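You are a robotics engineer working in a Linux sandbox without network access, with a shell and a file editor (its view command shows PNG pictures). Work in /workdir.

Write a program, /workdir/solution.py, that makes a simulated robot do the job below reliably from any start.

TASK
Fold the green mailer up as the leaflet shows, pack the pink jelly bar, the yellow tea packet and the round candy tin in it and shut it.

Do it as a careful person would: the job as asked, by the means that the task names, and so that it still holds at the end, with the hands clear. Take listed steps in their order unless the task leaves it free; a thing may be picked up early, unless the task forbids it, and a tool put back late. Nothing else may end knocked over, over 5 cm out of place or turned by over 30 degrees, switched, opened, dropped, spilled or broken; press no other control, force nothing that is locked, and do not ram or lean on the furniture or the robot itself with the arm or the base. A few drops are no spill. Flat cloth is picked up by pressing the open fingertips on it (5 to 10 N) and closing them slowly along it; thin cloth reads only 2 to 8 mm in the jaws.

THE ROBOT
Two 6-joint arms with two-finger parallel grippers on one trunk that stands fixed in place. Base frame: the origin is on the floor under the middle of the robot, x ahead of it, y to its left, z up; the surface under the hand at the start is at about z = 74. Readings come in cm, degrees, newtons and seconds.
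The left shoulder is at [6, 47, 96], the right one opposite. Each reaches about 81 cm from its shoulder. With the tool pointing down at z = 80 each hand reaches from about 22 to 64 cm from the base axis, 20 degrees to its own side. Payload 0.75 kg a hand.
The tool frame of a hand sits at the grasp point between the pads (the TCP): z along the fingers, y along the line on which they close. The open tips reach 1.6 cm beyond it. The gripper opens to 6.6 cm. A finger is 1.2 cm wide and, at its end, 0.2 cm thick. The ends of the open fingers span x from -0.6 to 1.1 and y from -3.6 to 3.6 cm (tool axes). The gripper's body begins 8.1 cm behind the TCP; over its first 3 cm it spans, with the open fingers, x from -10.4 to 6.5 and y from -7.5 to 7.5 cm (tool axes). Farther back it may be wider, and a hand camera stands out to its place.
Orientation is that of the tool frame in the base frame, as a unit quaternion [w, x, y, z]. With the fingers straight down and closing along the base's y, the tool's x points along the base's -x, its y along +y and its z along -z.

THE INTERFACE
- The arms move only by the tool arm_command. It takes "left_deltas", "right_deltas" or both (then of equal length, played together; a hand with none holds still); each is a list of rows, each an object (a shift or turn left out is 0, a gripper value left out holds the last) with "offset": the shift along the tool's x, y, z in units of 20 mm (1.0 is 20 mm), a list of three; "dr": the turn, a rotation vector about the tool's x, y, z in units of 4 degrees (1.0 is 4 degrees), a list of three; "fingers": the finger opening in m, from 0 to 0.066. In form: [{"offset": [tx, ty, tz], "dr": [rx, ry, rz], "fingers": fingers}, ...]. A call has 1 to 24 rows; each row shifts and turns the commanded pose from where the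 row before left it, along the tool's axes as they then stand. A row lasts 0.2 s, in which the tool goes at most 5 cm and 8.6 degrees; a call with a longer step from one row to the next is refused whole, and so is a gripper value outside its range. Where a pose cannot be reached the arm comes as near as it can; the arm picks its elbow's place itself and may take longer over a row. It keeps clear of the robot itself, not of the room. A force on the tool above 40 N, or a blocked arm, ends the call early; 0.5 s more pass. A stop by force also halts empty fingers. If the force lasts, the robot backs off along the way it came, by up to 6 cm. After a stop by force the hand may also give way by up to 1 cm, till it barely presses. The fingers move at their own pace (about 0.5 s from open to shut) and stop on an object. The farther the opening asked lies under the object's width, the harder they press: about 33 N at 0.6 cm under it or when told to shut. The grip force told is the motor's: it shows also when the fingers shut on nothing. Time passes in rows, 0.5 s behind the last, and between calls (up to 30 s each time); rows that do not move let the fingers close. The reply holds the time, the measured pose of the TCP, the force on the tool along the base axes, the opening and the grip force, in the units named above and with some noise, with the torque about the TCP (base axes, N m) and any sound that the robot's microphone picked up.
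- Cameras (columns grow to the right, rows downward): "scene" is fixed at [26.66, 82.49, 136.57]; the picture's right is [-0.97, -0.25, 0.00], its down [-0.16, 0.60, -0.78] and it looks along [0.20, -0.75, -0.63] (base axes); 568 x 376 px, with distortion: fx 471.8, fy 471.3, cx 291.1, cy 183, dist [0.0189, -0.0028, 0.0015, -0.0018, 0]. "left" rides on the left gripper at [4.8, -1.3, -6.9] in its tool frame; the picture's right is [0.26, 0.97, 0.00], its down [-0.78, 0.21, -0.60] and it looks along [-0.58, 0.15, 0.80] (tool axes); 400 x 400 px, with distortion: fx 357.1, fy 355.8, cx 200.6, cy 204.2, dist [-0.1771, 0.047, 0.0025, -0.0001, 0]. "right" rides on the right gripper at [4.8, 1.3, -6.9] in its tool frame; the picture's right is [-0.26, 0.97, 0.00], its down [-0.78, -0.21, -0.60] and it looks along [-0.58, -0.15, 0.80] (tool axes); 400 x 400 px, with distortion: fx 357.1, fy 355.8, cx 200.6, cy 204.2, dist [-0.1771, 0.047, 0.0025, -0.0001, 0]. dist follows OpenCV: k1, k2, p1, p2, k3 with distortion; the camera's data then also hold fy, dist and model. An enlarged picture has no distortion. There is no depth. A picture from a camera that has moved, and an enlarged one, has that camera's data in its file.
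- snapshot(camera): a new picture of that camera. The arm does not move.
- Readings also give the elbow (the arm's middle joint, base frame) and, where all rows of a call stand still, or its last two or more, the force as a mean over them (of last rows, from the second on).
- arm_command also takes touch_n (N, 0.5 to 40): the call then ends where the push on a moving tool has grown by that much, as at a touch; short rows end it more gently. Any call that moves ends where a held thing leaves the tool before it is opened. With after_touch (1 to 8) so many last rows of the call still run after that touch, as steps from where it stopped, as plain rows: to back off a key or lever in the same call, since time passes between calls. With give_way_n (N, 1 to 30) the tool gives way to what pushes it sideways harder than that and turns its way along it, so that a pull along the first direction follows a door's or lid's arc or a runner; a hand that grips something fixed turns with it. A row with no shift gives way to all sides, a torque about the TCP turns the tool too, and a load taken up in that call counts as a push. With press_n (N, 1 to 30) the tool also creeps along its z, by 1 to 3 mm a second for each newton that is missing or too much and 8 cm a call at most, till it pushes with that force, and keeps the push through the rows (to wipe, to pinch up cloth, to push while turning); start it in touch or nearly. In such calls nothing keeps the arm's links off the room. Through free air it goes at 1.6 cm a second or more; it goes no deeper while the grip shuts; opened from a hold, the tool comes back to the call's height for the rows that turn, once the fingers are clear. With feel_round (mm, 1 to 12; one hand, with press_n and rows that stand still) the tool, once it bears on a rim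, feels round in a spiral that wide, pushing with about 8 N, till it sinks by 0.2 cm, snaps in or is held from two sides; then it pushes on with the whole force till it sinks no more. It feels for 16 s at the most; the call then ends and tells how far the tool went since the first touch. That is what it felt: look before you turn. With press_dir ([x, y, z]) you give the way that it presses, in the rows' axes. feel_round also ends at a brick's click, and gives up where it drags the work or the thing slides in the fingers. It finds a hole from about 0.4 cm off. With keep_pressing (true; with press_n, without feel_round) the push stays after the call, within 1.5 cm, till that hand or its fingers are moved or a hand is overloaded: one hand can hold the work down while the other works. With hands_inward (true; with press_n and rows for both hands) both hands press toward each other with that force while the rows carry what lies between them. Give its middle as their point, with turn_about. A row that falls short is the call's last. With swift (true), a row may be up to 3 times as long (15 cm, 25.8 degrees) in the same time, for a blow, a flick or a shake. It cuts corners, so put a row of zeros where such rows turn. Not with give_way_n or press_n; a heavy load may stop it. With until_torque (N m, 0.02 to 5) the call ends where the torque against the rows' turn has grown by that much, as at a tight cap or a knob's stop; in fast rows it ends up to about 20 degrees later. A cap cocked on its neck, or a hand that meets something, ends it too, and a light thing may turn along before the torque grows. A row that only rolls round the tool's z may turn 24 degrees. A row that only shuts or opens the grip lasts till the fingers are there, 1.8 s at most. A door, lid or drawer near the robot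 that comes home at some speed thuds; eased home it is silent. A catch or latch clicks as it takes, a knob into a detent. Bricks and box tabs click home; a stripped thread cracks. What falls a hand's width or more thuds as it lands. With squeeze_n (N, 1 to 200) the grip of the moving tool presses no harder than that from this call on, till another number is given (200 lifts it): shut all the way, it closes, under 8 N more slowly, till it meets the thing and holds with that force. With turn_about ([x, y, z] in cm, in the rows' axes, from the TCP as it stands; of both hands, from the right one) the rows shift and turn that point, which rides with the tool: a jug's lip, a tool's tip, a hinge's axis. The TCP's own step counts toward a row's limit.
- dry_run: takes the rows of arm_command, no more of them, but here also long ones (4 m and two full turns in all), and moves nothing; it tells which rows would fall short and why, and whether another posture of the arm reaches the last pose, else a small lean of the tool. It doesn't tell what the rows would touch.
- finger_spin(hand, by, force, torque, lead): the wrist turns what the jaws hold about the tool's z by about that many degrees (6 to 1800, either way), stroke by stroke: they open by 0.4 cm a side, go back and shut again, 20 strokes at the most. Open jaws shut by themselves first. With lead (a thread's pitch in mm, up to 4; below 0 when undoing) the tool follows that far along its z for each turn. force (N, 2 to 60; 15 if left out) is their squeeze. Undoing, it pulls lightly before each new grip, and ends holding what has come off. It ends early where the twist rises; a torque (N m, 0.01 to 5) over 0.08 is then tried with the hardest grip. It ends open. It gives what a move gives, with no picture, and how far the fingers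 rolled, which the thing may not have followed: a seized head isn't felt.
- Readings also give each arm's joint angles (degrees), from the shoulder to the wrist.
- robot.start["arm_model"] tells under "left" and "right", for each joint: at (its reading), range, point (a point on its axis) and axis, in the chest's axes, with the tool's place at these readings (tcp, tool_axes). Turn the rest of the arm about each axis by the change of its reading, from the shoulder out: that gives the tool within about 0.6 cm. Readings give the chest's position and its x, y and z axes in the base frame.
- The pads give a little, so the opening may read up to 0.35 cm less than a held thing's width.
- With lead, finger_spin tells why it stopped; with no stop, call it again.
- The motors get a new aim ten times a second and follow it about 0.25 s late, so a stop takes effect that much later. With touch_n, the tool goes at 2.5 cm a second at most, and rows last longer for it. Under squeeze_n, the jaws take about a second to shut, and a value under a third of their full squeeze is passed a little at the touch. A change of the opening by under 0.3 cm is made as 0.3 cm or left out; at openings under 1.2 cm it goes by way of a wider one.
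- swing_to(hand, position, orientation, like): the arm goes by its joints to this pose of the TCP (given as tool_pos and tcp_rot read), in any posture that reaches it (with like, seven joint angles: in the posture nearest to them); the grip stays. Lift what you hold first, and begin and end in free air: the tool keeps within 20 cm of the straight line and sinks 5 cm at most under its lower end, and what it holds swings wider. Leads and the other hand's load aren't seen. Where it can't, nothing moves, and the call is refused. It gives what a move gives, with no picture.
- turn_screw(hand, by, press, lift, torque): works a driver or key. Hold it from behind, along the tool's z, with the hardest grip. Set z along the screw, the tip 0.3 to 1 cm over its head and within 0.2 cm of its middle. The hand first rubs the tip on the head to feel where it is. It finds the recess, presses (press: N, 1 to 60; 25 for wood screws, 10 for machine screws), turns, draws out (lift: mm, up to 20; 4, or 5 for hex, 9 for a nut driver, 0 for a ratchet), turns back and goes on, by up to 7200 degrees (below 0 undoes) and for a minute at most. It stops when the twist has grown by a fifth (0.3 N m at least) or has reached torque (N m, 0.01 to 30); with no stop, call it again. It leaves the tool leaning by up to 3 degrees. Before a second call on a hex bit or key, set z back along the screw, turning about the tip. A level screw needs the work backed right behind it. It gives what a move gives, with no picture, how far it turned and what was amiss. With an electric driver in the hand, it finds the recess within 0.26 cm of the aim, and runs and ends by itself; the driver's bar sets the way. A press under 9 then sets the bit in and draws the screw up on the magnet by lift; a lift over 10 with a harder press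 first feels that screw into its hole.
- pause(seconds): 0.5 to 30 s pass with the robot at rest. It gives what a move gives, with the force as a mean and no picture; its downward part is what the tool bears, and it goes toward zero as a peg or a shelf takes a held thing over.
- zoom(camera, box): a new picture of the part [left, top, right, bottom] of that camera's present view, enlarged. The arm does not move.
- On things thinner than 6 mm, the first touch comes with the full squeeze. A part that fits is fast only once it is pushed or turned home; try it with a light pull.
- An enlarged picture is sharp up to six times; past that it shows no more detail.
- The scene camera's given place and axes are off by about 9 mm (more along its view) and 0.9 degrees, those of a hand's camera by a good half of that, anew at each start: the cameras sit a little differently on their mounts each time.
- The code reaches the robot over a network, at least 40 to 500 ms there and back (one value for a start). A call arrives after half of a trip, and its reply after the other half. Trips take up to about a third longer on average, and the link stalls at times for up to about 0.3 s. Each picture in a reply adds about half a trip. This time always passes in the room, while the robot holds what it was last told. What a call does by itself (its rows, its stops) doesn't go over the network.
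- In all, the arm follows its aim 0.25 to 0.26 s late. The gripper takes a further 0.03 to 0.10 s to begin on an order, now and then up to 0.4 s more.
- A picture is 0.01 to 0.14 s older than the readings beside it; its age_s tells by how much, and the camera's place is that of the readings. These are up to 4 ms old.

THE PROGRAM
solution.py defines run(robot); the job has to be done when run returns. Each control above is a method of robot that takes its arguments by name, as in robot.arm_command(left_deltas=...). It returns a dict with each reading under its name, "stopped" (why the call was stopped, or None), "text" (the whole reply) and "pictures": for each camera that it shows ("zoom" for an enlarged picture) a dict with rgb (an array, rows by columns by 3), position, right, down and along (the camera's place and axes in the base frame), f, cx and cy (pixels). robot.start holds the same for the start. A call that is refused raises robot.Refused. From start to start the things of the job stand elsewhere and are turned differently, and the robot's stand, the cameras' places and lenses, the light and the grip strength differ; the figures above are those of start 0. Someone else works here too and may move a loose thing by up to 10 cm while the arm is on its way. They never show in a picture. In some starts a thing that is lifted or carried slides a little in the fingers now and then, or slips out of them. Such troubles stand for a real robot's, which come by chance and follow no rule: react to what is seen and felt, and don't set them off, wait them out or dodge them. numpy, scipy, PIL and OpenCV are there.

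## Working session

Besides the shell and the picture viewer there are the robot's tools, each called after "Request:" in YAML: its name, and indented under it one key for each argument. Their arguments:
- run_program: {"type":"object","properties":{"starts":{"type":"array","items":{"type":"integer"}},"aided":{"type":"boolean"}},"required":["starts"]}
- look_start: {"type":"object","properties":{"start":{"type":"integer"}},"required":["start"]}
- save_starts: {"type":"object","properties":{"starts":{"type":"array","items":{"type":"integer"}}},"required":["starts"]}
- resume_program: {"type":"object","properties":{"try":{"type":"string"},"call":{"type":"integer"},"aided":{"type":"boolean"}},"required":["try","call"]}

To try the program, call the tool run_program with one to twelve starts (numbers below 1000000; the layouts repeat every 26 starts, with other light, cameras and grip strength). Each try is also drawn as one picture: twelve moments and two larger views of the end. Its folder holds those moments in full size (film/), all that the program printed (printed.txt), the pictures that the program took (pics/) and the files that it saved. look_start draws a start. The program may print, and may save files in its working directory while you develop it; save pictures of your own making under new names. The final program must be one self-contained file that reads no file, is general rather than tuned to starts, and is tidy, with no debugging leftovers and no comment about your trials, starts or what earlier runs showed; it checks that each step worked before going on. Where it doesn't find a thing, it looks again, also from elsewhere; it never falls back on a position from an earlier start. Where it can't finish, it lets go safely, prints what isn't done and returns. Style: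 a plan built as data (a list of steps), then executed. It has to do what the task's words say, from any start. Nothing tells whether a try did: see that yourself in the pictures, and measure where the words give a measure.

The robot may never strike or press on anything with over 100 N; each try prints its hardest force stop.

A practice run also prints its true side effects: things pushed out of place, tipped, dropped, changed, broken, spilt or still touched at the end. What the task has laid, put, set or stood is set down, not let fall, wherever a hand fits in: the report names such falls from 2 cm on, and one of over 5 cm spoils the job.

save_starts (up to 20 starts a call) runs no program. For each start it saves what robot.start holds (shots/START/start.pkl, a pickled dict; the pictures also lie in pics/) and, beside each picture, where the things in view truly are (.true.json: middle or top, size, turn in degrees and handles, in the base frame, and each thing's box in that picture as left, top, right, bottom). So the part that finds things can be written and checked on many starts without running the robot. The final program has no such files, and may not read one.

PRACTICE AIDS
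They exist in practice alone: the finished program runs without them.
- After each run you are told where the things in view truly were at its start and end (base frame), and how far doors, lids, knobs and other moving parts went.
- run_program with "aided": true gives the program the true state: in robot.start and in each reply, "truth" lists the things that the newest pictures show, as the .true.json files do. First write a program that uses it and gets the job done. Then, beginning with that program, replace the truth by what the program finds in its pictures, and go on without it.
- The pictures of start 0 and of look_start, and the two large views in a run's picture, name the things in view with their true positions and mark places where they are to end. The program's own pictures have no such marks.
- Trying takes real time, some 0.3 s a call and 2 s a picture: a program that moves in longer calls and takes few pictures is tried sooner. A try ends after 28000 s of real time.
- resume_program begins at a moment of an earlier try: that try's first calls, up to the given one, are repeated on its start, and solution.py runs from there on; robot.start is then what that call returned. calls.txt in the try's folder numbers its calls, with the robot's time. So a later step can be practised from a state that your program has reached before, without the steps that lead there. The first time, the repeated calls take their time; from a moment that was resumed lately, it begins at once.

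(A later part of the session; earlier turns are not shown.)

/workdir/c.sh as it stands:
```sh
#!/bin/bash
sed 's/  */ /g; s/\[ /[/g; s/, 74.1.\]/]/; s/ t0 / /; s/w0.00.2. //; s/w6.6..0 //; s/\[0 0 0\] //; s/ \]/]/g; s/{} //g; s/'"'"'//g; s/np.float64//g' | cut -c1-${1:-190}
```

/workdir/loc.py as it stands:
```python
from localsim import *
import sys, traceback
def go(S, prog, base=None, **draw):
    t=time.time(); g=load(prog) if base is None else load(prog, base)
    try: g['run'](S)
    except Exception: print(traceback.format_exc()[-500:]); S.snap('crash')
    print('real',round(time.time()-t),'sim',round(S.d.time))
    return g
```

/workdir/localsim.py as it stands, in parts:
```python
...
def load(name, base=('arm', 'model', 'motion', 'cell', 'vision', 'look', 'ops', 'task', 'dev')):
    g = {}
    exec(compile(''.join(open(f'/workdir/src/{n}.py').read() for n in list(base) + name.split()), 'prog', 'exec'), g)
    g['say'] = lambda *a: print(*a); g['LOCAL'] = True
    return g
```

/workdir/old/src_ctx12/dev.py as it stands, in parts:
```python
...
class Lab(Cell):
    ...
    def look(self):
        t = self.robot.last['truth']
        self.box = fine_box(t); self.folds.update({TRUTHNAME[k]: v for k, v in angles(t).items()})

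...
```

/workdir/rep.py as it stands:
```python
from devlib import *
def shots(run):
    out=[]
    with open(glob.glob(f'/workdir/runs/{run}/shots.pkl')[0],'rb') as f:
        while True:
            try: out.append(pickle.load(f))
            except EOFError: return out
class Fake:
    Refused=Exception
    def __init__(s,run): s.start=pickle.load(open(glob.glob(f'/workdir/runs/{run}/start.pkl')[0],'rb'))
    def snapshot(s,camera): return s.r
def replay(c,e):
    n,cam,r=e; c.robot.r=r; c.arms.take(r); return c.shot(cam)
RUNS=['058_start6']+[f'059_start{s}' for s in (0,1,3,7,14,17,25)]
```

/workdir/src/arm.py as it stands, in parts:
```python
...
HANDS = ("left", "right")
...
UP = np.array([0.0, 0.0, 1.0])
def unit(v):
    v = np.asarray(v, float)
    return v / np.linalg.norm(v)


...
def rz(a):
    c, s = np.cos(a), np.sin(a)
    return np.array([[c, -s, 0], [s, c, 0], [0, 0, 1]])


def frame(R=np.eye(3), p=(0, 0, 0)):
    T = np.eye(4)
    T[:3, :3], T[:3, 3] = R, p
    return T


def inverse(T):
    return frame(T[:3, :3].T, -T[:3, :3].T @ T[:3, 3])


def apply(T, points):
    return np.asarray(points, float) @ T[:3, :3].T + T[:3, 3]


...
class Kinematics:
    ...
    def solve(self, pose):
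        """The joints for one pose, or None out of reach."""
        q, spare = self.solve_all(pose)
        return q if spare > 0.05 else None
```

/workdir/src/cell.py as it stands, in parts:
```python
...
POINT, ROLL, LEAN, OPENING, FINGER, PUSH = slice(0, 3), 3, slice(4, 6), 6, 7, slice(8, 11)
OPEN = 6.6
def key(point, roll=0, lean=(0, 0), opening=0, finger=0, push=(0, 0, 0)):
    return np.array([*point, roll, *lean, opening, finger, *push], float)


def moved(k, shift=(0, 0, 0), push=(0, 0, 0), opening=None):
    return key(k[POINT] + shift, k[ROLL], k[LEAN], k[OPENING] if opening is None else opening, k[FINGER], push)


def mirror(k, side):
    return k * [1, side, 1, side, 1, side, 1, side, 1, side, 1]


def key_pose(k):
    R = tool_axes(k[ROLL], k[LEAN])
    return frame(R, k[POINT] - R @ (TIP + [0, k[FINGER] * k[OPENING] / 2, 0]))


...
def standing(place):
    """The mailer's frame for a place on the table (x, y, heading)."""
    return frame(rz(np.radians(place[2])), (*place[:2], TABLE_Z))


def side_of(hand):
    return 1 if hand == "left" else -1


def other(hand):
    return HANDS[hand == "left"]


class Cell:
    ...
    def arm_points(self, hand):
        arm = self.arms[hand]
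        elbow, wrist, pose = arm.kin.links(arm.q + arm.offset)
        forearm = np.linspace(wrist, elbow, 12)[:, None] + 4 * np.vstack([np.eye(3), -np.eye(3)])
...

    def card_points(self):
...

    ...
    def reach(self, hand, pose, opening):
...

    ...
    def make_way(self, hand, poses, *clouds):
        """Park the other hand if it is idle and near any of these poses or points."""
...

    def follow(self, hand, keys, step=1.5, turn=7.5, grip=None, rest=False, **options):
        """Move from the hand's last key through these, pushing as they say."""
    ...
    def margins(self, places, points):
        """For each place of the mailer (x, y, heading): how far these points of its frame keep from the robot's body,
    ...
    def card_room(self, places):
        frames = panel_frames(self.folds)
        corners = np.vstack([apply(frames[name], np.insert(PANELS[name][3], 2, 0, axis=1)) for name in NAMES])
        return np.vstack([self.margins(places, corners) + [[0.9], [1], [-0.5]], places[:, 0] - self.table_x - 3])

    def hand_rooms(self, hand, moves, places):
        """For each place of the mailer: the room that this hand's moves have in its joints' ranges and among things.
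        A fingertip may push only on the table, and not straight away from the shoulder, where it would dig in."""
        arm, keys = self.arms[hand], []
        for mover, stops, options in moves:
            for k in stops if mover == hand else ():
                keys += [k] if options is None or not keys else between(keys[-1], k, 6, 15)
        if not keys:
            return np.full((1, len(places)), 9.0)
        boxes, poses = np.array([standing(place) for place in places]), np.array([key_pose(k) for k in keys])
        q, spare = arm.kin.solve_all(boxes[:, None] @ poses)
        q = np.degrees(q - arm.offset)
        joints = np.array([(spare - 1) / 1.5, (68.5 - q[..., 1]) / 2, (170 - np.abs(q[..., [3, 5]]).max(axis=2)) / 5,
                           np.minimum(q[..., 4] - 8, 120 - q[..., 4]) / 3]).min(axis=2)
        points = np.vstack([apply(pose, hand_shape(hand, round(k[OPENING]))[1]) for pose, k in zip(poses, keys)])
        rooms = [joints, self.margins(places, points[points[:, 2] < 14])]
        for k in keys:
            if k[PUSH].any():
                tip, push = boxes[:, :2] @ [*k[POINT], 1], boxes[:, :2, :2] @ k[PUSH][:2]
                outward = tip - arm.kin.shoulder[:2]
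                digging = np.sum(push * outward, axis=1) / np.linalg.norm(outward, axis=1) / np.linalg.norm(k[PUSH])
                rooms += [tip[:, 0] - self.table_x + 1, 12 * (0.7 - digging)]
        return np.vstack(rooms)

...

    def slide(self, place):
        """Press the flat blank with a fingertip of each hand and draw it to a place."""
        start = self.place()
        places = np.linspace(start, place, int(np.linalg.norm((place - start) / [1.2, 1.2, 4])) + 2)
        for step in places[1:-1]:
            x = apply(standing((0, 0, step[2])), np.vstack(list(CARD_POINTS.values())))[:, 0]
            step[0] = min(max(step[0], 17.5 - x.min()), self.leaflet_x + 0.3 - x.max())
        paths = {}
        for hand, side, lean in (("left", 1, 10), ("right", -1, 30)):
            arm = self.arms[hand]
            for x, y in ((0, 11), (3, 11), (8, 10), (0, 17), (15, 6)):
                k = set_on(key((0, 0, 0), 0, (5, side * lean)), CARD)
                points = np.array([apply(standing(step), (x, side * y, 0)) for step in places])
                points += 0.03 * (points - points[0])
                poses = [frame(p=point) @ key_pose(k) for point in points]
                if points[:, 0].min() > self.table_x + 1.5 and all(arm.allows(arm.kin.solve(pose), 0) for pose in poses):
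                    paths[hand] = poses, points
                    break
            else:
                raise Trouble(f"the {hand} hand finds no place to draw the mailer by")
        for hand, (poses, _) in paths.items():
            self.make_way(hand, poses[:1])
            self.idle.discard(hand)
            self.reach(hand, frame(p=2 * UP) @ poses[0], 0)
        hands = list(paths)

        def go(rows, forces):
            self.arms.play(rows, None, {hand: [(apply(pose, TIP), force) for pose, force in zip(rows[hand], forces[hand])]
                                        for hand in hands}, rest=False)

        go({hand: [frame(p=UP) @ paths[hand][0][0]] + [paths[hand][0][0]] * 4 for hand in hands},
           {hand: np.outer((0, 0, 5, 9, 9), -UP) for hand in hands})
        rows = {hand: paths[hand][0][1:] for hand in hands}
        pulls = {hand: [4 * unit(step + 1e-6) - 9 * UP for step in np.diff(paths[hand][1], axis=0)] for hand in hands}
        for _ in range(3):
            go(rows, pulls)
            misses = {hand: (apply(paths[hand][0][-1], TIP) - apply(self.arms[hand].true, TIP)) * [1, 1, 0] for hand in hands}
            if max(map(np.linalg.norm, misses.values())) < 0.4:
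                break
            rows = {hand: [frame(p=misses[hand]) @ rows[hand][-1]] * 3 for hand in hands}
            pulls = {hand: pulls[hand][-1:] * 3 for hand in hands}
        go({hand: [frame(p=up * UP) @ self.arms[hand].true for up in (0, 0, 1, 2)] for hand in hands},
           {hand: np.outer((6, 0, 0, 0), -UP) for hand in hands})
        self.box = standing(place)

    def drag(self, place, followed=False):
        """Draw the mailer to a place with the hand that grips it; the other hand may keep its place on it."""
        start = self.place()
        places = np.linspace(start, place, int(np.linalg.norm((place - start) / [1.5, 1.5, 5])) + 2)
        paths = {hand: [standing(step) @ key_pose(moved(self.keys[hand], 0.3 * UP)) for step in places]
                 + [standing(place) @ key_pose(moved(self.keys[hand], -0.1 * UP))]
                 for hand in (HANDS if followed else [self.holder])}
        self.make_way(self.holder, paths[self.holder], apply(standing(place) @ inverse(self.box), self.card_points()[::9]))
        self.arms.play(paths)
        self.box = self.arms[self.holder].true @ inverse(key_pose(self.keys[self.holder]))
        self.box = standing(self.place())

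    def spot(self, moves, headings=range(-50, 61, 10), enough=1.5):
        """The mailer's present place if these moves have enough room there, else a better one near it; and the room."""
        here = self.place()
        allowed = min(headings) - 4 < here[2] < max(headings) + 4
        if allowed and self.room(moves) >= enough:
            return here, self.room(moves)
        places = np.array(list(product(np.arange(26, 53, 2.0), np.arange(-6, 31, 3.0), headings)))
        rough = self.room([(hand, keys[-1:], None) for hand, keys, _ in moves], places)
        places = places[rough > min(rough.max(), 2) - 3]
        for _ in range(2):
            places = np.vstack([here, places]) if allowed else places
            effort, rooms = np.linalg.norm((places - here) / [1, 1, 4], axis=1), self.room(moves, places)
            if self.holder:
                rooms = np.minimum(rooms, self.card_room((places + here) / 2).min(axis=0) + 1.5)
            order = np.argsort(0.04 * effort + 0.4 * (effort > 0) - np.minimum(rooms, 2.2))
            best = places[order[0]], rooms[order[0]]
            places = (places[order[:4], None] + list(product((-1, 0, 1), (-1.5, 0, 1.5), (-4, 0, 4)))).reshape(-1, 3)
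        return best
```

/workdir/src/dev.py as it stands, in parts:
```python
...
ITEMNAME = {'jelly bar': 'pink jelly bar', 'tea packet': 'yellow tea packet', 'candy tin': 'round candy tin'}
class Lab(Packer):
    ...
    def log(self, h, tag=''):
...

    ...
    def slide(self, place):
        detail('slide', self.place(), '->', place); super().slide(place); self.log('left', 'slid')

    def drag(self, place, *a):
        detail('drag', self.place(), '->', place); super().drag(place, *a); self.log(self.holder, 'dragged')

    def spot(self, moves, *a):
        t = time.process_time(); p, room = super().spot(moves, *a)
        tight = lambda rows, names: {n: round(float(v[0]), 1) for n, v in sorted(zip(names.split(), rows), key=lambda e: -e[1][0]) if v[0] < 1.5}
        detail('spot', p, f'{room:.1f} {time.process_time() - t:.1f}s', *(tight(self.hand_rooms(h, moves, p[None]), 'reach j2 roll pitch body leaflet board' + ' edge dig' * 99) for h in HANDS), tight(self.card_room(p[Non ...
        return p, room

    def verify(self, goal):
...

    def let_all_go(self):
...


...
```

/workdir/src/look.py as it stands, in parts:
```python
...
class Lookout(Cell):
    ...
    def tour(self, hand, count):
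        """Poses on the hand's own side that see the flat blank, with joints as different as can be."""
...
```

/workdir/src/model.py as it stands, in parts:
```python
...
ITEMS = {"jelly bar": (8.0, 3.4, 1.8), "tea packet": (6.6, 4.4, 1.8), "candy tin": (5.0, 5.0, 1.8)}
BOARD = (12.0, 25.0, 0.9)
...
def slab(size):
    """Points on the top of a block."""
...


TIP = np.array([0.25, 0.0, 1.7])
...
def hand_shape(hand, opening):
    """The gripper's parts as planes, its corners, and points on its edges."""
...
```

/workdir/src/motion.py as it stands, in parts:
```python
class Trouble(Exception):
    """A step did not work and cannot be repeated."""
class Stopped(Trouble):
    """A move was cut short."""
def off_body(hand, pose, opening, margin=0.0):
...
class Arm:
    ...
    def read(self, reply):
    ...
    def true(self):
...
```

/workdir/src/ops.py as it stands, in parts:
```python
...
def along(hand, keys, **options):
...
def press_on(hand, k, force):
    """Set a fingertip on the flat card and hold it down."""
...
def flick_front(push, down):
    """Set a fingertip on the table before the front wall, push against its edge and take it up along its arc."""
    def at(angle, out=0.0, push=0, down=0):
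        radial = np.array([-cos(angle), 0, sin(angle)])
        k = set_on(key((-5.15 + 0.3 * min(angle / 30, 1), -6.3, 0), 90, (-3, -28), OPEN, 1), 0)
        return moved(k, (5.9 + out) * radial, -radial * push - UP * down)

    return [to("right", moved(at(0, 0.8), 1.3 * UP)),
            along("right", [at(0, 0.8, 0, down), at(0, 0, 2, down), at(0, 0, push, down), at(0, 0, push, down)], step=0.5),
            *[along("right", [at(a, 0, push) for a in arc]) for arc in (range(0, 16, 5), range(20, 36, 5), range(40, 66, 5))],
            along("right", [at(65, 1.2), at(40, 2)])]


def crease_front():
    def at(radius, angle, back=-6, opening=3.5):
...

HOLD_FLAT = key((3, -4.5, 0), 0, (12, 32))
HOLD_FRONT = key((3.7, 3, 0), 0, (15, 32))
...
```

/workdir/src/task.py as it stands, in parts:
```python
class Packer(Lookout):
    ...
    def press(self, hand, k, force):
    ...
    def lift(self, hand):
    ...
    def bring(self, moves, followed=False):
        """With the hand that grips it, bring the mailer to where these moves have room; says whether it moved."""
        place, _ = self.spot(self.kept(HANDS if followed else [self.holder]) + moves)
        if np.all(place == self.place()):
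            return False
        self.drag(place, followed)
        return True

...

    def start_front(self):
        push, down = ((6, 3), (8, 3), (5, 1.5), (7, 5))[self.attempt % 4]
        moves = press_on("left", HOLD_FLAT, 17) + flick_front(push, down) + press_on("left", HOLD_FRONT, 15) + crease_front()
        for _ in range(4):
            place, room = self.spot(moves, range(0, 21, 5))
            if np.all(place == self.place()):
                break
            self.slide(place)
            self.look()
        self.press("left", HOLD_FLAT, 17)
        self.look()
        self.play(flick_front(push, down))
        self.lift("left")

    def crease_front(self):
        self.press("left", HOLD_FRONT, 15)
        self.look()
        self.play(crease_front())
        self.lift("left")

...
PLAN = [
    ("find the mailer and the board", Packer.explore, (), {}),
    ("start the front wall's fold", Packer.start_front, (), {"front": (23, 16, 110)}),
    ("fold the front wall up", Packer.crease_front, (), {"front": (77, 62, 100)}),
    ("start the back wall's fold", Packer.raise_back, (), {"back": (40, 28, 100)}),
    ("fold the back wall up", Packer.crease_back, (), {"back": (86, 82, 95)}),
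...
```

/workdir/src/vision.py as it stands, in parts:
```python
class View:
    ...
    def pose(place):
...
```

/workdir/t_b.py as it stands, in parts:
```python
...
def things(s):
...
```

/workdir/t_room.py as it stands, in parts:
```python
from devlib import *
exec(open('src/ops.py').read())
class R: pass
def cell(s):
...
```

```bash
cd /workdir; cat t_room2.py | head -30; cat t_all.py; cat devlib.py | head -40; nproc; cat runs/060_start17/log.txt | cut -c1-200
```

```text
from loc import *
from t_b import things
S=Sim(6,pose=(38,19,5)); g=load('ops'); globals().update(g)
c=Lab(S,6)
for h in HANDS: c.arms[h].offset[:]=0
LAY={}
for lay in range(26):
    t=things(lay); m=t['green mailer']; b=t.get('preserves board') or t['pink jelly bar']
    B=standing((*m['centre'][:2],m['yaw']+90)); x=apply(B,np.vstack(list(CARD_POINTS.values())))[:,0]
    LAY[lay]=(frame(rz(np.radians(b['yaw'])),(*b['centre'][:2],74)),x.min(),max(59,x.max()))
def survey(name,moves,folds,heads=range(-60,61,10),lays=(6,17,3,12,13,23,24,25),xs=np.arange(25,50,1.5),ys=range(0,32,2)):
    c.folds=folds
    places=np.array(list(product(xs,ys,heads)),float)
    c.board,c.table_x,c.leaflet_x=frame(p=(0,-200,74)),0,70
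    places=places[c.room(moves,places)>-2.5]
    out=[]
    for lay in lays:
        c.board,c.table_x,c.leaflet_x=LAY[lay]
        if not len(places): break
        r=c.room(moves,places); k=np.argmax(r); d=c.room(moves,places[k][None],True)
        out.append(f"{lay}: {r[k]:.1f} {places[k].astype(int).tolist()} {[n for n,v in d.items() if v[0]<r[k]+.7] if r[k]<1.5 else ''}".replace("'",'').replace(' ',''))
    print(name,' | '.join(out))
if __name__=='__main__':
    for lay,(B,tx,lx) in LAY.items():
        P=apply(B,cuboid((-6,6),(-12.5,12.5),[0])); P=P[np.argsort(-P[:,1])[:2],:2]
        print(lay,P.round().astype(int).tolist(),round(tx),end='; ')
    print()
    L={'front':89,'back':89,'left front ear':90,'left back ear':90,'left outer':90,'left top':90,'left inner':90}
    survey('R ears',pinch('left',front_grip('left',5.5,46,88))+fold_back_ear('right',88)+fold_front_ear('right',88),L)
    L.update({'right front ear':80,'right back ear':80})
from localsim import *
import sys
S=Sim(int(sys.argv[1])); g=load('')
t=time.time(); c=g['develop'](S,last=int(sys.argv[2])); print('real',round(time.time()-t))
import sys,pickle,json,glob
import numpy as np
np.set_printoptions(precision=2,suppress=True,linewidth=170)
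src=''.join(open(f'/workdir/src/{n}.py').read() for n in ['arm','model','motion','cell','vision','look','ops','task','dev'])
exec(src)
from PIL import Image, ImageDraw
def fine_box(truth):
    B=truth_box(truth); P=[];Q=[]
    ref={'back wall':(5.15,0),'front wall':(-5.15,0),'lid':(10.95,0)}
    for n,s in(('left',1),('right',-1)):
        ref.update({n+' outer wall':(0,s*8.33),n+' wall top':(0,s*14.13),n+' inner wall':(0,s*14.79),n+' back ear':(8.13,s*8),n+' front ear':(-8.13,s*8)})
    for t in truth:
        if t['name'][13:] in ref: P.append(ref[t['name'][13:]]);Q.append(t['pivot'][:2])
    P=np.array(P);Q=np.array(Q);p=P-P.mean(0);q=Q-Q.mean(0)
    a=np.arctan2((p[:,0]*q[:,1]-p[:,1]*q[:,0]).sum(),(p*q).sum())
    return frame(rz(a),[*(Q.mean(0)-rz(a)[:2,:2]@P.mean(0)),74])
def overlay(view,frames,match=None,s=1):
    im=cv2.resize(view.rgb,None,fx=s,fy=s,interpolation=cv2.INTER_CUBIC).copy()
    if match is None: match=match_edges(view,frames,3)
    T=np.array([frames[n] for n in NAMES])[EDGE_PANEL]
    above = np.einsum("ni,ni->n", T[:, :3, 2], view.pose[:3,3] - T[:, :3, 3]) > CARD / 2
    px=view.project(np.einsum('nij,nj->ni',T,np.c_[EDGE_POINT,np.where(above,CARD,0),np.ones(len(T))])[:,:3])
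    for k in match[4]:
        cv2.circle(im,tuple(np.round((px[k]+.5)*s-.5).astype(int)),1,(255,0,0) if k in match[0] else (0,0,255),-1)
    return im
def sheet(ims,cols,path='/workdir/v/a.png'):
    h=max(i.shape[0] for i in ims);w=max(i.shape[1] for i in ims)
    W=np.zeros((h*((len(ims)+cols-1)//cols),w*cols,3),np.uint8)
    for k,i in enumerate(ims): W[h*(k//cols):h*(k//cols)+i.shape[0],w*(k%cols):w*(k%cols)+i.shape[1]]=i
    Image.fromarray(W).save(path)
def loadpic(p):
    c=json.load(open(p[:-4]+'.json')); c['rgb']=np.array(Image.open(p).convert('RGB')); return c
2
miss [ 0.3  -0.36] -0.5
found [32.5  20.84 26.46] 21.25 62.0 [39.5 -9.5] [ 0.5  0.2 -0.3 -3.1 -0.9 -0.1] [-0.2  0.2  0.1 -0.4  0.2 -1.8]
0 [0] find the mailer and the boar x1 t=94 cpu=8 [33 21 26] 
  ! 93 Trouble('the front panel stands at 1 degrees') ['verify', 'verify']
  ! 112 Trouble('the front panel stands at 1 degrees') ['verify', 'verify']
  ! 143 Trouble('the front panel stands at 1 degrees') ['verify', 'verify']
  ! 162 Trouble('the front panel stands at 1 degrees') ['verify', 'verify']
1 [53] start the front wall's fold FAILED t=303 cpu=16 [36 20  8] 
end [35.4, 20.3, 74.2] -81.0 t0 
```

```bash
cd /workdir; ls shots | tr '\n' ' '; cat t_b.py | head -20; python - <<'P'
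import json
t=json.load(open('/workdir/shots/0/pics/000_scene.true.json')) if 0 else None
import glob
f=glob.glob('/workdir/shots/0/**/*.true.json',recursive=True); print(f)
for x in json.load(open(f[0])): print(x['name'] if isinstance(x,dict) else x, end='; ')
P
grep -h found runs/060_start*/log.txt; cat t_s2.py | head -30
```

```text
0 1 10 11 12 13 14 15 16 17 18 19 2 20 21 22 23 24 25 3 4 5 6 7 8 9 import json, numpy as np
def things(s):
    T={}
    for c in ('left','right','scene'):
        for t in json.load(open(f'/workdir/shots/{s}/pics/000_{c}.true.json'))['things']: T[t['name']]=t
    return T
if __name__=='__main__':
  for s in range(26):
    T=things(s); b=T.get('preserves board') or T['pink jelly bar']; a=np.radians(b['yaw']); R=np.array([[np.cos(a),-np.sin(a)],[np.sin(a),np.cos(a)]])
    c=np.array([[x,y] for x in(-6,6) for y in (-12.5,12.5)])@R.T+b['centre'][:2]
    c=c[np.argsort(-c[:,1])[:2]]; c=c[np.argsort(c[:,0])]
    print(s,b['centre'][:2],b['yaw'],c.round().astype(int).tolist(),'mailer',[round(v) for v in T['green mailer']['centre'][:2]],round(T['green mailer']['yaw']+90))
['/workdir/shots/0/pics/000_scene.true.json', '/workdir/shots/0/pics/000_right.true.json', '/workdir/shots/0/pics/000_left.true.json']
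time_s; things; found [44.87 20.73 12.21] 26.25 71.0 [ 45. -14.] [ 0.9 -0.  -0.3 -3.6  0.1 -1.8] [ 1.5 -0.   0.1 -4.4 -0.6 -5.5]
found [32.5  20.84 26.46] 21.25 62.0 [39.5 -9.5] [ 0.5  0.2 -0.3 -3.1 -0.9 -0.1] [-0.2  0.2  0.1 -0.4  0.2 -1.8]
found [32.33  3.11 -7.76] 17.25 60.0 [ 38.5 -23.5] [ 0.   0.2 -0.2  0.  -0.   2.3] [-0.4  0.2 -0.2  1.4 -0.7  1.7]
from rep import *
from t_b import things
import time
cal=pickle.load(open('cal.pkl','rb')); ims=[]; a=[];b=[]
for run in RUNS:
    c=Lookout(Fake(run)); S=shots(run); c.errors,c.fingers,c.box,c.casts=cal[run]
    V=[replay(c,e) for e in S if e[1]!='scene'][:22]
    sc=View(c.robot.start['pictures']['scene']); s=sight_on_blank(sc,c.place())
    if s: print(np.round(gap(sc.pose,c.box@s[0]),1),end=' '); sc.pose=c.box@s[0]
    T=things(int(run[9:])); b=T.get('preserves board') or T['pink jelly bar']
    for vs in (V,V+[sc]):
        t=time.time()
        try: tx,lx,B=survey(vs,c.box); print(run[9:],tx,lx,B[:2,3]-b['centre'][:2],round((np.degrees(np.arctan2(B[1,0],B[0,0]))-b['yaw']+90)%180-90),round(time.time()-t,1),end=' | ')
        except Trouble as e: print(e,end=' | ')
    print()
```

```bash
cd /workdir; grep -B4 -A1 "fell short" runs/060_start6/detail.txt | ./c.sh 170 | head -20; ./tx.sh 060_start6 180 181 right | cut -c1-520; ./tx.sh 060_start6 234 235 left | cut -c1-520; grep -A3 "^slide" runs/060_start*/detail.txt | grep -E "slide|LOOK" | ./c.sh 150 | cut -c10-
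```

```text
178 372.0 go r [-6.13 -4.37 2.62] w0.19/33 [2 1 0] [35.1, 6.8, 74.2] -72.0 bw=40 fw=67 
180 LOOK () moved [0.04 0.12] 0.1 [35.2, 6.8, 74.2] -72.0 bw=40 fw=67
spot [39. 13.5 -4.] 1.4 0.1s {pitch: 1.4} {}
drag [35.42 6.85 18.34] -> [39. 13.5 -4.]
TROUBLE Stopped(a hand fell short)
187 LOOK (back,) moved [2.6 2.49] -11.1 [36.9, 10.0, 74.1] -83.0 bw=39 fw=66 llw=10
--
232 483.4 go l [-5.98 4.52 2.52] w0.19/32 [-1 2 5] [36.5, 14.7, 74.2] -92.0 t1 bw=86 fw=66 lbe=-12 llw=10 l=1 
234 LOOK () moved [0.28 -0.04] 0.0 [36.5, 14.7, 74.2] -92.0 t1 bw=86 fw=66 lbe=-12 llw=10 l=1
spot [44. 12. 20.] 2.4 0.1s {}
drag [36.66 14.78 -1.71] -> [44. 12. 20.]
TROUBLE Stopped(a hand fell short)
243 LOOK (left front ear, left back ear) moved [4.48 -1.5] 13.0 [40.9, 13.1, 74.1] -79.0 bw=83 fw=64 lbe=-12 llw=10 l=1
180 zoom {'camera': 'scene' 'box': [181 134 463 320]} None  2.02 times; it has an f cx and cy of its own
181 arm_command {'right_deltas': 12} None  r:[30.38 4.04 78.23] r:[-4.0 -8.7 7.0] r:[62.7 38.9 0.0 98.4 59.6 5.6 -102.7] right hand out of reach approached as far as the arm can: row 5 (row 5: the arm can't take that pose from this posture; short by 0.6 cm and 2.0 degrees) right joints allow a turn about the tool's z of: [250.0 -70.0]
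234 zoom {'camera': 'scene' 'box': [169 151 473 352]} None  1.87 times; it has an f cx and cy of its own
235 arm_command {'left_deltas': 12} None  l:[33.28 17.19 78.4] l:[-5.9 7.8 4.8] l:[46.8 22.2 0.0 137.6 176.1 21.3 146.7] left hand out of reach approached as far as the arm can: row 6 (row 6: joint 4 at its end (1 is at the shoulder); short by 1.0 cm and 3.0 degrees) left joints allow a turn about the tool's z of: [320.0 -20.0]
start0/detail.txt:slide [44.87 20.73 12.21] -> [41. 16.5 -4.]
start0/detail.txt-62 LOOK (front,) moved [0. 0.06] -0.5 [44.8, 21.1, 74.1] -78.0 
start0/detail.txt:slide [44.86 20.79 11.7] -> [41. 16.5 -4.]
start0/detail.txt-65 LOOK (front,) moved [0. 0.] -0.0 [44.8, 21.1, 74.1] -78.0 
start0/detail.txt:slide [44.86 20.79 11.7] -> [41. 16.5 -4.]
start0/detail.txt-68 LOOK (front,) moved [0. 0.] -0.0 [44.8, 21.1, 74.1] -78.0 
start0/detail.txt:slide [44.86 20.79 11.7] -> [41. 16.5 -4.]
start17/detail.txt:slide [32.5 20.84 26.46] -> [35. 19.5 9.]
start17/detail.txt-66 LOOK () moved [0.14 0.3] 2.5 [34.8, 20.2, 74.2] -78.0 
start17/detail.txt:slide [35.09 19.82 11.45] -> [35. 19.5 9.]
start17/detail.txt-77 LOOK () moved [0.12 0.2] -1.5 [34.8, 20.1, 74.2] -82.0 
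start17/detail.txt:slide [36.1 20.31 8.45] -> [35. 19.5 9.]
start17/detail.txt-127 LOOK () moved [0.01 0.12] -0.5 [34.7, 20.0, 74.2] -81.0 
start6/detail.txt:slide [32.33 3.11 -7.76] -> [34. 4.5 15.]
start6/detail.txt-68 LOOK () moved [-0.12 -0.16] -2.8 [33.7, 4.3, 74.2] -78.0 
start6/detail.txt:slide [34.52 5.62 15.24] -> [33.52 7.12 15.24]
start6/detail.txt-120 LOOK (front,) moved [-0.83 1.15] -0.0 [33.2, 6.5, 74.2] -75.0 fw=5
```

```bash
cd /workdir; python - <<'P'
import re
p='src/cell.py'; s=open(p).read()
a=s.index('    def slide(self, place):'); b=s.index('    def drag(self, place')
s=s[:a]+s[b:]
a=s.index('    def drag(self, place'); b=s.index('    def spot(self')
s=s[:a]+'''    def way_to(self, place):
        """Places on the way there, clear of the robot's body and of the leaflet."""
        places = np.linspace(self.place(), place, int(np.linalg.norm((place - self.place()) / [1.3, 1.3, 4.5])) + 2)
        body, leaflet = np.minimum(self.card_room(places[1:-1])[:2], 0)
        places[1:-1, 0] += np.clip(leaflet - body, -3, 3)
        return places

    def drag(self, place, hands, lift=0.3):
        """Draw the mailer to a place with these hands, which keep their places on it and their pushes."""
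        boxes, paths, pushes = [standing(step) for step in self.way_to(place)], {}, {}
        for hand in hands:
            k = self.keys[hand]
            paths[hand] = [box @ key_pose(moved(k, lift * UP)) for box in boxes] + [boxes[-1] @ key_pose(moved(k, -lift / 3 * UP))]
            tips = np.array([apply(box, k[POINT]) for box in boxes])
            pull = 0.5 * np.linalg.norm(k[PUSH]) * unit(tips[-1] - tips[0] + 1e-6)
            pushes[hand] = [(tip, k[PUSH] + pull) for tip in (*tips, tips[-1])]
        self.make_way(hands[0], paths[hands[0]], apply(boxes[-1] @ inverse(self.box), self.card_points()[::9]))
        self.arms.play(paths, None, pushes)
        self.box = self.arms[hands[0]].true @ inverse(key_pose(self.keys[hands[0]])) if self.holder else boxes[-1]
        self.box = standing(self.place())

'''+s[b:]
s=s.replace('''            if self.holder:
                rooms = np.minimum(rooms, self.card_room((places + here) / 2).min(axis=0) + 1.5)
''','''            kept = [(self.holder, [self.keys[self.holder]], None)] if self.holder else []
            for part in (0.2, 0.4, 0.6, 0.8):
                way = here + part * (places - here)
                on_way = np.vstack([self.card_room(way)[2:] + 1.5, self.hand_rooms(self.holder or "left", kept, way) + 0.7])
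                rooms = np.minimum(rooms, np.where(effort > 0, on_way.min(axis=0), 9))
''')
s=s.replace('np.minimum(q[..., 4] - 8, 120 - q[..., 4]) / 3]','np.minimum(q[..., 4] - 10, 120 - q[..., 4]) / 3]')
s=s.replace('''        return np.vstack([self.margins(places, corners) + [[0.9], [1], [-0.5]], places[:, 0] - self.table_x - 3])''','''        return np.vstack([self.margins(places, corners) + [[0.9], [1], [-0.5]], places[:, 0] - self.table_x - 3])''')
open(p,'w').write(s)

p='src/task.py'; s=open(p).read()
s=s.replace('self.drag(place, followed)','self.drag(place, [self.holder, other(self.holder)][:1 + followed])')
a=s.index('    def start_front(self):'); b=s.index('    def crease_front(self):')
s=s[:a]+'''    def slide(self, place):
        """Press the flat blank with a fingertip of each hand that reaches it and draw it toward a place."""
        way, keys = self.way_to(place), {}
        for hand in HANDS:
            options = [press_on(hand, mirror(key((x, y, 0), 0, (5, lean)), side_of(hand)), 9)
                       for x, y in DRAW_BY for lean in (12, 27, 40)]
            rooms = [min(self.hand_rooms(hand, moves, way).min(), 1.5) - n / 40 for n, moves in enumerate(options)]
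            if max(rooms) > -0.4:
                keys[hand] = options[np.argmax(rooms)]
        if len(keys) < 2:
            hand = "right" if "right" in keys else "left"
            keys = {hand: press_on(hand, mirror(key((3, 0, 0), 0, (5, 20)), side_of(hand)), 9)}
            place = np.r_[place[:2], self.place()[2]]
        for hand, moves in keys.items():
            self.play(moves)
        self.drag(place, list(keys), 0)
        for hand in keys:
            self.lift(hand)

    def start_front(self):
        push, down = ((9, 3), (11, 3), (8, 1.5), (10, 5))[self.attempt % 4]
        moves = press_on("left", HOLD_FLAT, 18) + flick_front(push, down) + press_on("left", HOLD_FRONT, 15) + crease_front()
        for enough in (1.2, 0.6, 0.3, 0):
            place, _ = self.spot(moves, range(-5, 21, 5), enough)
            if np.all(place == self.place()):
                break
            self.slide(place)
            self.look()
        self.press("left", HOLD_FLAT, 18)
        self.look()
        self.flick(push, down)
        self.lift("left")

    def flick(self, push, down):
        come, meet, *rise = flick_front(push, down)
        self.play([come, meet])
        self.follow("left", [moved(self.keys["left"], push=(-0.6 * push, 0, -18))])
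        for _ in range(2):
            tip = apply(inverse(self.box) @ self.arms["right"].true, TIP + [0, OPEN / 2, 0])
            self.box = self.box @ frame(p=(np.clip(tip[0] - self.keys["right"][0], -0.5, 0.5), 0, 0))
            self.follow("right", [self.keys["right"]] * 2)
        self.play(rise)

'''+s[b:]
open(p,'w').write(s)

p='src/ops.py'; s=open(p).read()
s=s.replace('''            *[along("right", [at(a, 0, push) for a in arc]) for arc in (range(0, 16, 5), range(20, 36, 5), range(40, 66, 5))],
''','''            along("right", [at(a, 0, np.interp(a, (20, 45), (push, 5))) for a in (0, 3, 6, 9, 12, 16, 20, *range(25, 66, 5))]),
''')
s=s.replace('HOLD_FLAT = key((3, -4.5, 0), 0, (12, 32))','''DRAW_BY = (0, 11), (3, 11), (-3, 11), (8, 10), (0, 17), (-3, 17), (15, 6), (-8, 10)
HOLD_FLAT = key((3, -5.3, 0), 0, (12, 32))''')
open(p,'w').write(s)
p='src/dev.py'; s=open(p).read()
s=s.replace("super().drag(place, *a); self.log(self.holder, 'dragged')","super().drag(place, *a); self.log(a[0][0], 'dragged')")
s=s.replace("super().slide(place); self.log('left', 'slid')","super().slide(place)")
open(p,'w').write(s)
P
cat > t_kin.py <<'P'
"""Kinematic dry run of the whole plan: python t_kin.py [layouts...]"""
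import sys,pickle,time,os
from devlib import *
import devlib as D
from t_b import things
KNOWN=pickle.load(open('known.pkl','rb')) if os.path.exists('known.pkl') else {}
class Stub:
    class Refused(Exception): pass
    def __init__(s,lay): s.start=pickle.load(open(f'shots/{lay}/start.pkl','rb'))
    def pause(s,seconds): return None
class KArms(Arms):
    def take(s,r): pass
    def settle(s,hand): pass
    def play(s,paths,openings=None,pushes=None,rest=True,free=False,**o):
        n=max(map(len,paths.values())); s.c.sim+=0.2*n+0.9+0.6*rest; s.text+='click'
        for k in range(n):
            for h,path in paths.items():
                a=s.arm[h]; q=a.solve(path[min(k,len(path)-1)])
                if q is None: raise Trouble(f'{h} does not reach')
                d=np.degrees(q); g=list(np.atleast_1d((openings or {}).get(h,a.opening))); w=g[min(k,len(g)-1)]
                if not off_body(h,a.kin.pose(q),w): raise Trouble(f'{h} keep-out')
                if d[1]>70 or abs(d[3])>175 or abs(d[5])>175 or d[4]>126: raise Stopped(f'{h} limit {d.round()}')
                if np.abs(d-np.degrees(a.q))[[3,5]].max()>(200 if free else 50) or (d[4]<5 and not free): raise Stopped(f'{h} singular {d.round()}')
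                a.q=q; a.pose=a.kin.pose(q); a.opening=w; a.width=max(w,s.c.held if h=='right' else 0)
            if k%2==0 or k==n-1:
                l=s.arm['left']; dist=s.c.hand_gap()
                if dist<s.c.near[0]: s.c.near=(dist,s.c.number)
class Kin(Packer):
    def __init__(s,lay,rng):
        super().__init__(Stub(lay)); s.arms=KArms(s.robot); s.arms.c=s; s.lay=lay; s.sim=100; s.near=(9,0); s.notes=[]; s.held=0; s.rng=rng; s.number=0
    def hand_gap(s):
        best=9
        for h in HANDS:
            a=s.arms[h]; loc=apply(inverse(a.true),s.arm_points(other(h))); loc=loc[(np.abs(loc-[-2.5,0,-9])<[13,11,14]).all(axis=1)]
            if len(loc): best=min(best,*[(loc@p[:,:3].T+p[:,3]).max(axis=1).min() for p in hand_shape(h,round(a.opening))[0]])
        return best
    def explore(s):
        s.T=t=things(s.lay); m=t['green mailer']; b=t.get('preserves board') or t['pink jelly bar']
        s.box=standing((*m['centre'][:2],m['yaw']+90)); x=s.card_points()[:,0]
        s.board=standing((*b['centre'][:2],b['yaw'])); s.table_x,s.leaflet_x=KNOWN.get(s.lay,(x.min(),max(59,x.max())))
        s.things['board']=apply(s.board,slab(BOARD))
        for h in HANDS: s.reach(h,s.tour(h,11)[-1],OPEN)
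    def shot(s,h): s.sim+=.3
    def estimate(s,views,parts): pass
    def check_grip(s): pass
    def check_held(s,name): pass
    def note(s,view,name,near,span):
        t=s.T.get(ITEMNAME[name])
        if t is None: t={'centre':s.board[:3,3]+[0,0,1.8],'yaw':0}
        s.items[name]=frame(rz(np.radians(t['yaw'])),(*t['centre'][:2],t['centre'][2]-0.9)); s.things[name]=apply(s.items[name],slab(ITEMS[name])); return True
    def drag(s,place,*a):
        super().drag(place,*a); s.notes.append(f'{s.number}d' if s.holder else f's{len(a[0])}')
        if not s.holder: s.box=standing(s.place()+s.rng.normal(0,1,3)*[.3,.3,2])
    def spot(s,moves,*a):
        p,r=super().spot(moves,*a); s.last_room=r
        if r<0.3: s.low=(s.number,round(r,1),p,moves)
        return p,r
    def why(s,p,moves):
        tight=lambda rows,names:[n for n,v in zip(names.split(),rows) if v[0]<0.5]
        return ','.join([h[0]+'.'+n for h in HANDS for n in dict.fromkeys(tight(s.hand_rooms(h,moves,p[None]),'reach j2 roll pitch body leaflet board'+' edge dig'*99))]+['c.'+n for n in tight(s.card_room(p[None]),'body leaflet board edge')])
def dry(lay,last=99,seed=0):
    c=Kin(lay,np.random.default_rng(seed)); out=[]; t0=time.process_time()
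    for c.number,(words,step,args,goal) in enumerate(PLAN[:last+1]):
        c.low=None
        for c.attempt in range(3):
            try:
                getattr(c,step.__name__)(*args); c.verify(goal); break
            except Trouble as e:
                out.append(f'!{c.number}:{str(e)[:44]}@{[f.name for f in traceback.extract_tb(e.__traceback__)][1:4][-2:]}'.replace("'",'').replace('the ',''))
                c.let_all_go()
        else: out.append('FAILED'); break
        if c.low: out.append(f'{c.number}:{c.low[1]}({c.why(*c.low[2:])})')
    print(lay,f'sim{c.sim:.0f} cpu{time.process_time()-t0:.0f} gap{c.near[0]:.1f}@{c.near[1]}',''.join(n for n in c.notes if n[0]=='s'),f"d{sum(n[-1]=='d' for n in c.notes)}",' '.join(dict.fromkeys(out)),flush=True)
    return c
if __name__=='__main__':
    last=int(os.environ.get('LAST',99))
    for lay in map(int,sys.argv[1:] or range(26)): dry(lay,last)
P
python -c "
import pickle; pickle.dump({0:(26.25,71),17:(21.25,62),6:(17.25,60)},open('known.pkl','wb'))"
time python t_kin.py 6 0 2>&1 | tail -8 | cut -c1-600
```

```text
6 sim836 cpu20 gap-1.3@15 s2 d9 
0 sim854 cpu20 gap-1.3@15 s2 d12 
real	0m42.099s
user	0m40.765s
sys	0m0.631s
```

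```bash
cd /workdir; (python t_kin.py 1 2 3 4 5 7 8 9 10 11 12 13 > v/k1.txt 2>&1 &) ; (python t_kin.py 14 15 16 17 18 19 20 21 22 23 24 25 > v/k2.txt 2>&1 &) ; sed -n '/^== 4/,/^== 7/p' runs/060_start6/detail.txt | sed 's/\[[0-9.]*, [0-9.-]*, 74..\] -[0-9.]* //' | ./c.sh 130 | sed -n '12,75p'
```

```text
189 390.5 go r [-6.24 -4.51 2.38] w0.19/33 [0 -1 1] bw=38 fw=66 
191 LOOK () moved [-0.09 0.06] 0.0 bw=38 fw=66
spot [38. 15. 0.] 0.5 0.2s {leaflet: 0.7, roll: 0.6} {body: 1.4, pitch: 0.9, reach: 0.5} {}
drag [37. 10.08 7.25] -> [38. 15. 0.]
192 394.1 dragged r [-6.15 -4.57 2.33] w0.19/33 [-1 -8 4] bw=38 fw=66 
193 396.4 go r [-7.88 -7.83 6.24] w3.44/0 [5 15 -9] bw=38 fw=66 
199 LOOK (front,) moved [-0.1 0.1] 1.1 bw=38 fw=66 llw=10
200 408.0 to r [-0.06 -15.51 2.71] w6.59/0 [-5 -5 2] bw=38 fw=66 
201 410.5 go r [0.11 -15.7 0.6] w6.59/0 [4 6 17] bw=38 fw=66 
202 414.9 to l [16.63 14.95 5.51] w6.59/0 [-9 0 3] bw=38 fw=66 llw=10 
203 417.4 go l [14.34 3.93 8.68] w6.59/0 [14 -4 -9] t1 bw=49 fw=65 llw=11 
204 420.9 go l [-0.33 4.75 10.58] w6.59/0 [3 -3 6] bw=117 fw=66 llw=10 l=5 
205 422.3 go l [-3.49 4.83 7.8] w6.59/0 [7 0 6] bw=136 fw=66 llw=10 l=9 
206 424.2 go r [0.01 -15.54 2.56] w6.59/0 [10 10 -10] bw=137 fw=66 llw=10 l=9 rbe=-3 
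209 LOOK (back,) moved [-0.05 -0.01] 0.1 t1 bw=137 fw=66 lbe=-4 llw=10 l=9
210 433.1 to r [3.42 -4.73 3.65] [5 6 -2] t1 bw=138 fw=66 llw=10 l=9 rbe=-4 
211 434.5 go r [1.78 -4.56 3.19] [22 25 -7] bw=138 fw=66 llw=10 l=7 rbe=-4 
212 435.8 go r [1.26 -4.7 2.81] [18 21 9] bw=141 fw=66 llw=10 l=1 rbe=-8 
213 437.0 go r [1.12 -4.7 2.67] [17 19 11] bw=144 fw=66 llw=10 l=1 rbe=-14 
214 438.3 go r [1.04 -4.72 2.55] [17 17 11] bw=145 fw=66 llw=10 l=1 rbe=-18 
215 439.4 go r [0.9 -4.75 2.49] [20 20 13] bw=147 fw=66 llw=10 rbe=-22 
216 440.5 go r [0.79 -4.8 2.38] [16 16 15] bw=148 fw=66 llw=10 l=-1 rbe=-26 
217 441.7 go r [0.72 -4.8 2.32] [12 10 16] bw=149 fw=66 llw=10 l=-3 rbe=-29 
218 443.8 go r [3.45 -4.58 4.49] [-19 -22 2] bw=139 fw=66 lbe=-13 llw=10 l=2 rbe=-13 
219 448.9 to r [0.06 -15.39 2.85] w6.59/0 [-6 -4 2] bw=138 fw=66 llw=10 l=3 rbe=-13 
220 451.4 go r [-0.04 -15.6 0.54] w6.59/0 [7 8 14] bw=139 fw=66 llw=10 l=3 rbe=-13 
221 454.7 go l [8.27 15.11 11.3] w6.59/0 [-1 -1 -8] bw=88 fw=67 lbe=-12 llw=10 rbe=-12 
222 456.6 go r [-0.26 -15.51 2.4] w6.59/0 [8 8 -10] bw=88 fw=67 lbe=-12 llw=10 rbe=-12 
227 LOOK (back,) moved [-1.46 -0.26] -3.1 bw=87 fw=66 llw=10 l=2 rbe=-12
== 5 fold the left ears in
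spot [40. 16.5 -4.] 2.4 0.1s {}
231 480.2 to l [-7.95 7.69 6.72] w3.80/0 [-2 -1 4] bw=87 fw=66 lbe=-12 llw=10 l=2 
232 483.4 go l [-5.98 4.52 2.52] w0.19/32 [-1 2 5] t1 bw=86 fw=66 lbe=-12 llw=10 l=1 
234 LOOK () moved [0.28 -0.04] 0.0 t1 bw=86 fw=66 lbe=-12 llw=10 l=1
spot [44. 12. 20.] 2.4 0.1s {}
drag [36.66 14.78 -1.71] -> [44. 12. 20.]
TROUBLE Stopped(a hand fell short)
243 LOOK (left front ear, left back ear) moved [4.48 -1.5] 13.0 bw=83 fw=64 lbe=-12 llw=10 l=1
spot [42. 13.5 16.] 2.3 0.0s {}
245 509.8 to r [-8.32 -7.63 6.55] w3.78/0 [0 1 1] bw=84 fw=63 l=1 rbe=-12 
246 513.1 go r [-6.38 -4.37 2.64] w0.19/33 [-2 -1 3] bw=84 fw=63 l=1 rbe=-12 
249 LOOK () moved [-0.01 0.21] 0.3 bw=84 fw=63 l=1 rbe=-12
250 518.9 go r [-5.24 -4.66 3.02] w0.19/33 [-3 -2 2] t1 bw=83 fw=86 l=1 rbe=-12 
spot [43. 12. 4.] 2.2 0.2s {}
drag [41.04 13.35 11.57] -> [43. 12. 4.]
251 521.5 dragged r [-5.34 -4.55 2.93] w0.19/32 [-6 -6 2] bw=82 fw=86 rbe=-12 
253 LOOK () moved [-0. 0.07] -0.1 bw=82 fw=86 rbe=-12
254 525.8 to l [8.84 11.79 1.39] [-8 3 3] bw=82 fw=86 lbe=-12 llw=10 rbe=-12 
255 528.5 go l [2.32 10.04 2.06] [14 -3 -10] bw=93 fw=86 lbe=58 llw=10 
256 530.6 go l [2.75 6.91 2.46] w3.32/0 [-11 5 6] bw=80 fw=86 lbe=112 llw=10 
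257 532.5 go l [5.1 5.63 2.69] w0.84/1 [-12 5 6] bw=84 fw=86 lbe=167 llw=10 
258 534.4 go l [0.53 10.77 2.11] w6.09/0 [13 -3 -10] bw=81 fw=86 lbe=87 llw=10 
259 537.7 to l [-7.99 12.31 1.81] [-4 4 4] bw=81 fw=86 lbe=87 rbe=-12 
260 540.4 go l [-2.21 9.92 1.82] [-10 6 6] bw=81 fw=86 lbe=87 lfe=58 llw=10 
261 542.5 go l [-2.34 7.11 2.44] w3.30/0 [-7 6 8] bw=81 fw=86 lbe=87 lfe=112 rbe=-12 
262 544.4 go l [-4.67 5.52 2.67] w0.82/0 [2 1 6] bw=81 fw=86 lbe=87 lfe=172 rbe=-12 
263 546.3 go l [-0.76 10.81 1.95] w6.11/0 [9 -4 -10] bw=81 fw=86 lbe=87 lfe=91 rbe=-12 
266 LOOK (left front ear, left back ear) moved [0.21 -0.23] -0.2 bw=81 fw=86 lbe=87 lfe=91 rbe=-12
== 6 fold the right ears in
spot [43.24 11.99 4.07] 4.5 0.0s {}
268 554.7 go r [-5.89 -7.63 6.94] w3.38/0 [11 14 -8] bw=81 fw=70 lfe=91 rbe=-12 
272 LOOK (front,) moved [0.25 -0.05] 1.2 bw=80 fw=70 lbe=87 lfe=91 llw=10 rbe=-12
273 564.3 to l [-7.57 4.8 6.85] w3.80/0 [1 -1 -2] bw=81 fw=70 lbe=87 lfe=91 llw=10 
274 568.0 go l [-5.87 1.27 2.88] w0.19/33 [-1 1 2] bw=80 fw=70 lbe=87 lfe=91 llw=10 
```

```bash
cd /workdir; sleep 120; cat v/k1.txt v/k2.txt | cut -c1-330
```

```text
1 sim840 cpu19 gap-1.3@15 s2 d10 
2 sim865 cpu20 gap-1.3@15 s2 d12 8:0.2(r.reach,r.board)
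3 sim857 cpu19 gap-1.3@15 s2 d10 
4 sim818 cpu18 gap-1.3@15  d9 
5 sim865 cpu20 gap-1.3@15 s2 d13 4:0.0(l.roll,l.leaflet,r.body)
7 sim859 cpu19 gap-1.3@15 s2 d11 
8 sim832 cpu19 gap-1.3@15 s2 d10 
9 sim865 cpu18 gap-1.3@15 s2 d13 4:0.1(l.roll,l.leaflet,r.body)
10 sim864 cpu18 gap-1.3@15 s2 d13 4:0.1(l.roll,l.leaflet,r.body)
14 sim821 cpu20 gap-1.3@15  d10 
15 sim844 cpu19 gap-1.3@15 s2 d10 
16 sim851 cpu20 gap-1.3@15 s2 d11 
17 sim870 cpu20 gap0.4@11 s2 d13 4:0.2(r.pitch,r.body,r.board) 8:-0.9(r.roll,r.board,c.board) 10:-0.1(r.reach,r.j2,c.board) 12:0.3(l.body,r.reach) 13:0.3(l.body) 14:0.3(l.body)
18 sim841 cpu20 gap-1.3@15 s2 d13 
19 sim829 cpu19 gap-1.3@15 s2 d9 
20 sim842 cpu19 gap-1.3@15 s2 d10 
21 sim832 cpu17 gap-1.3@15 s2 d7 
22 sim866 cpu18 gap-1.3@15 s1s2 d10 4:0.3(l.roll)
```

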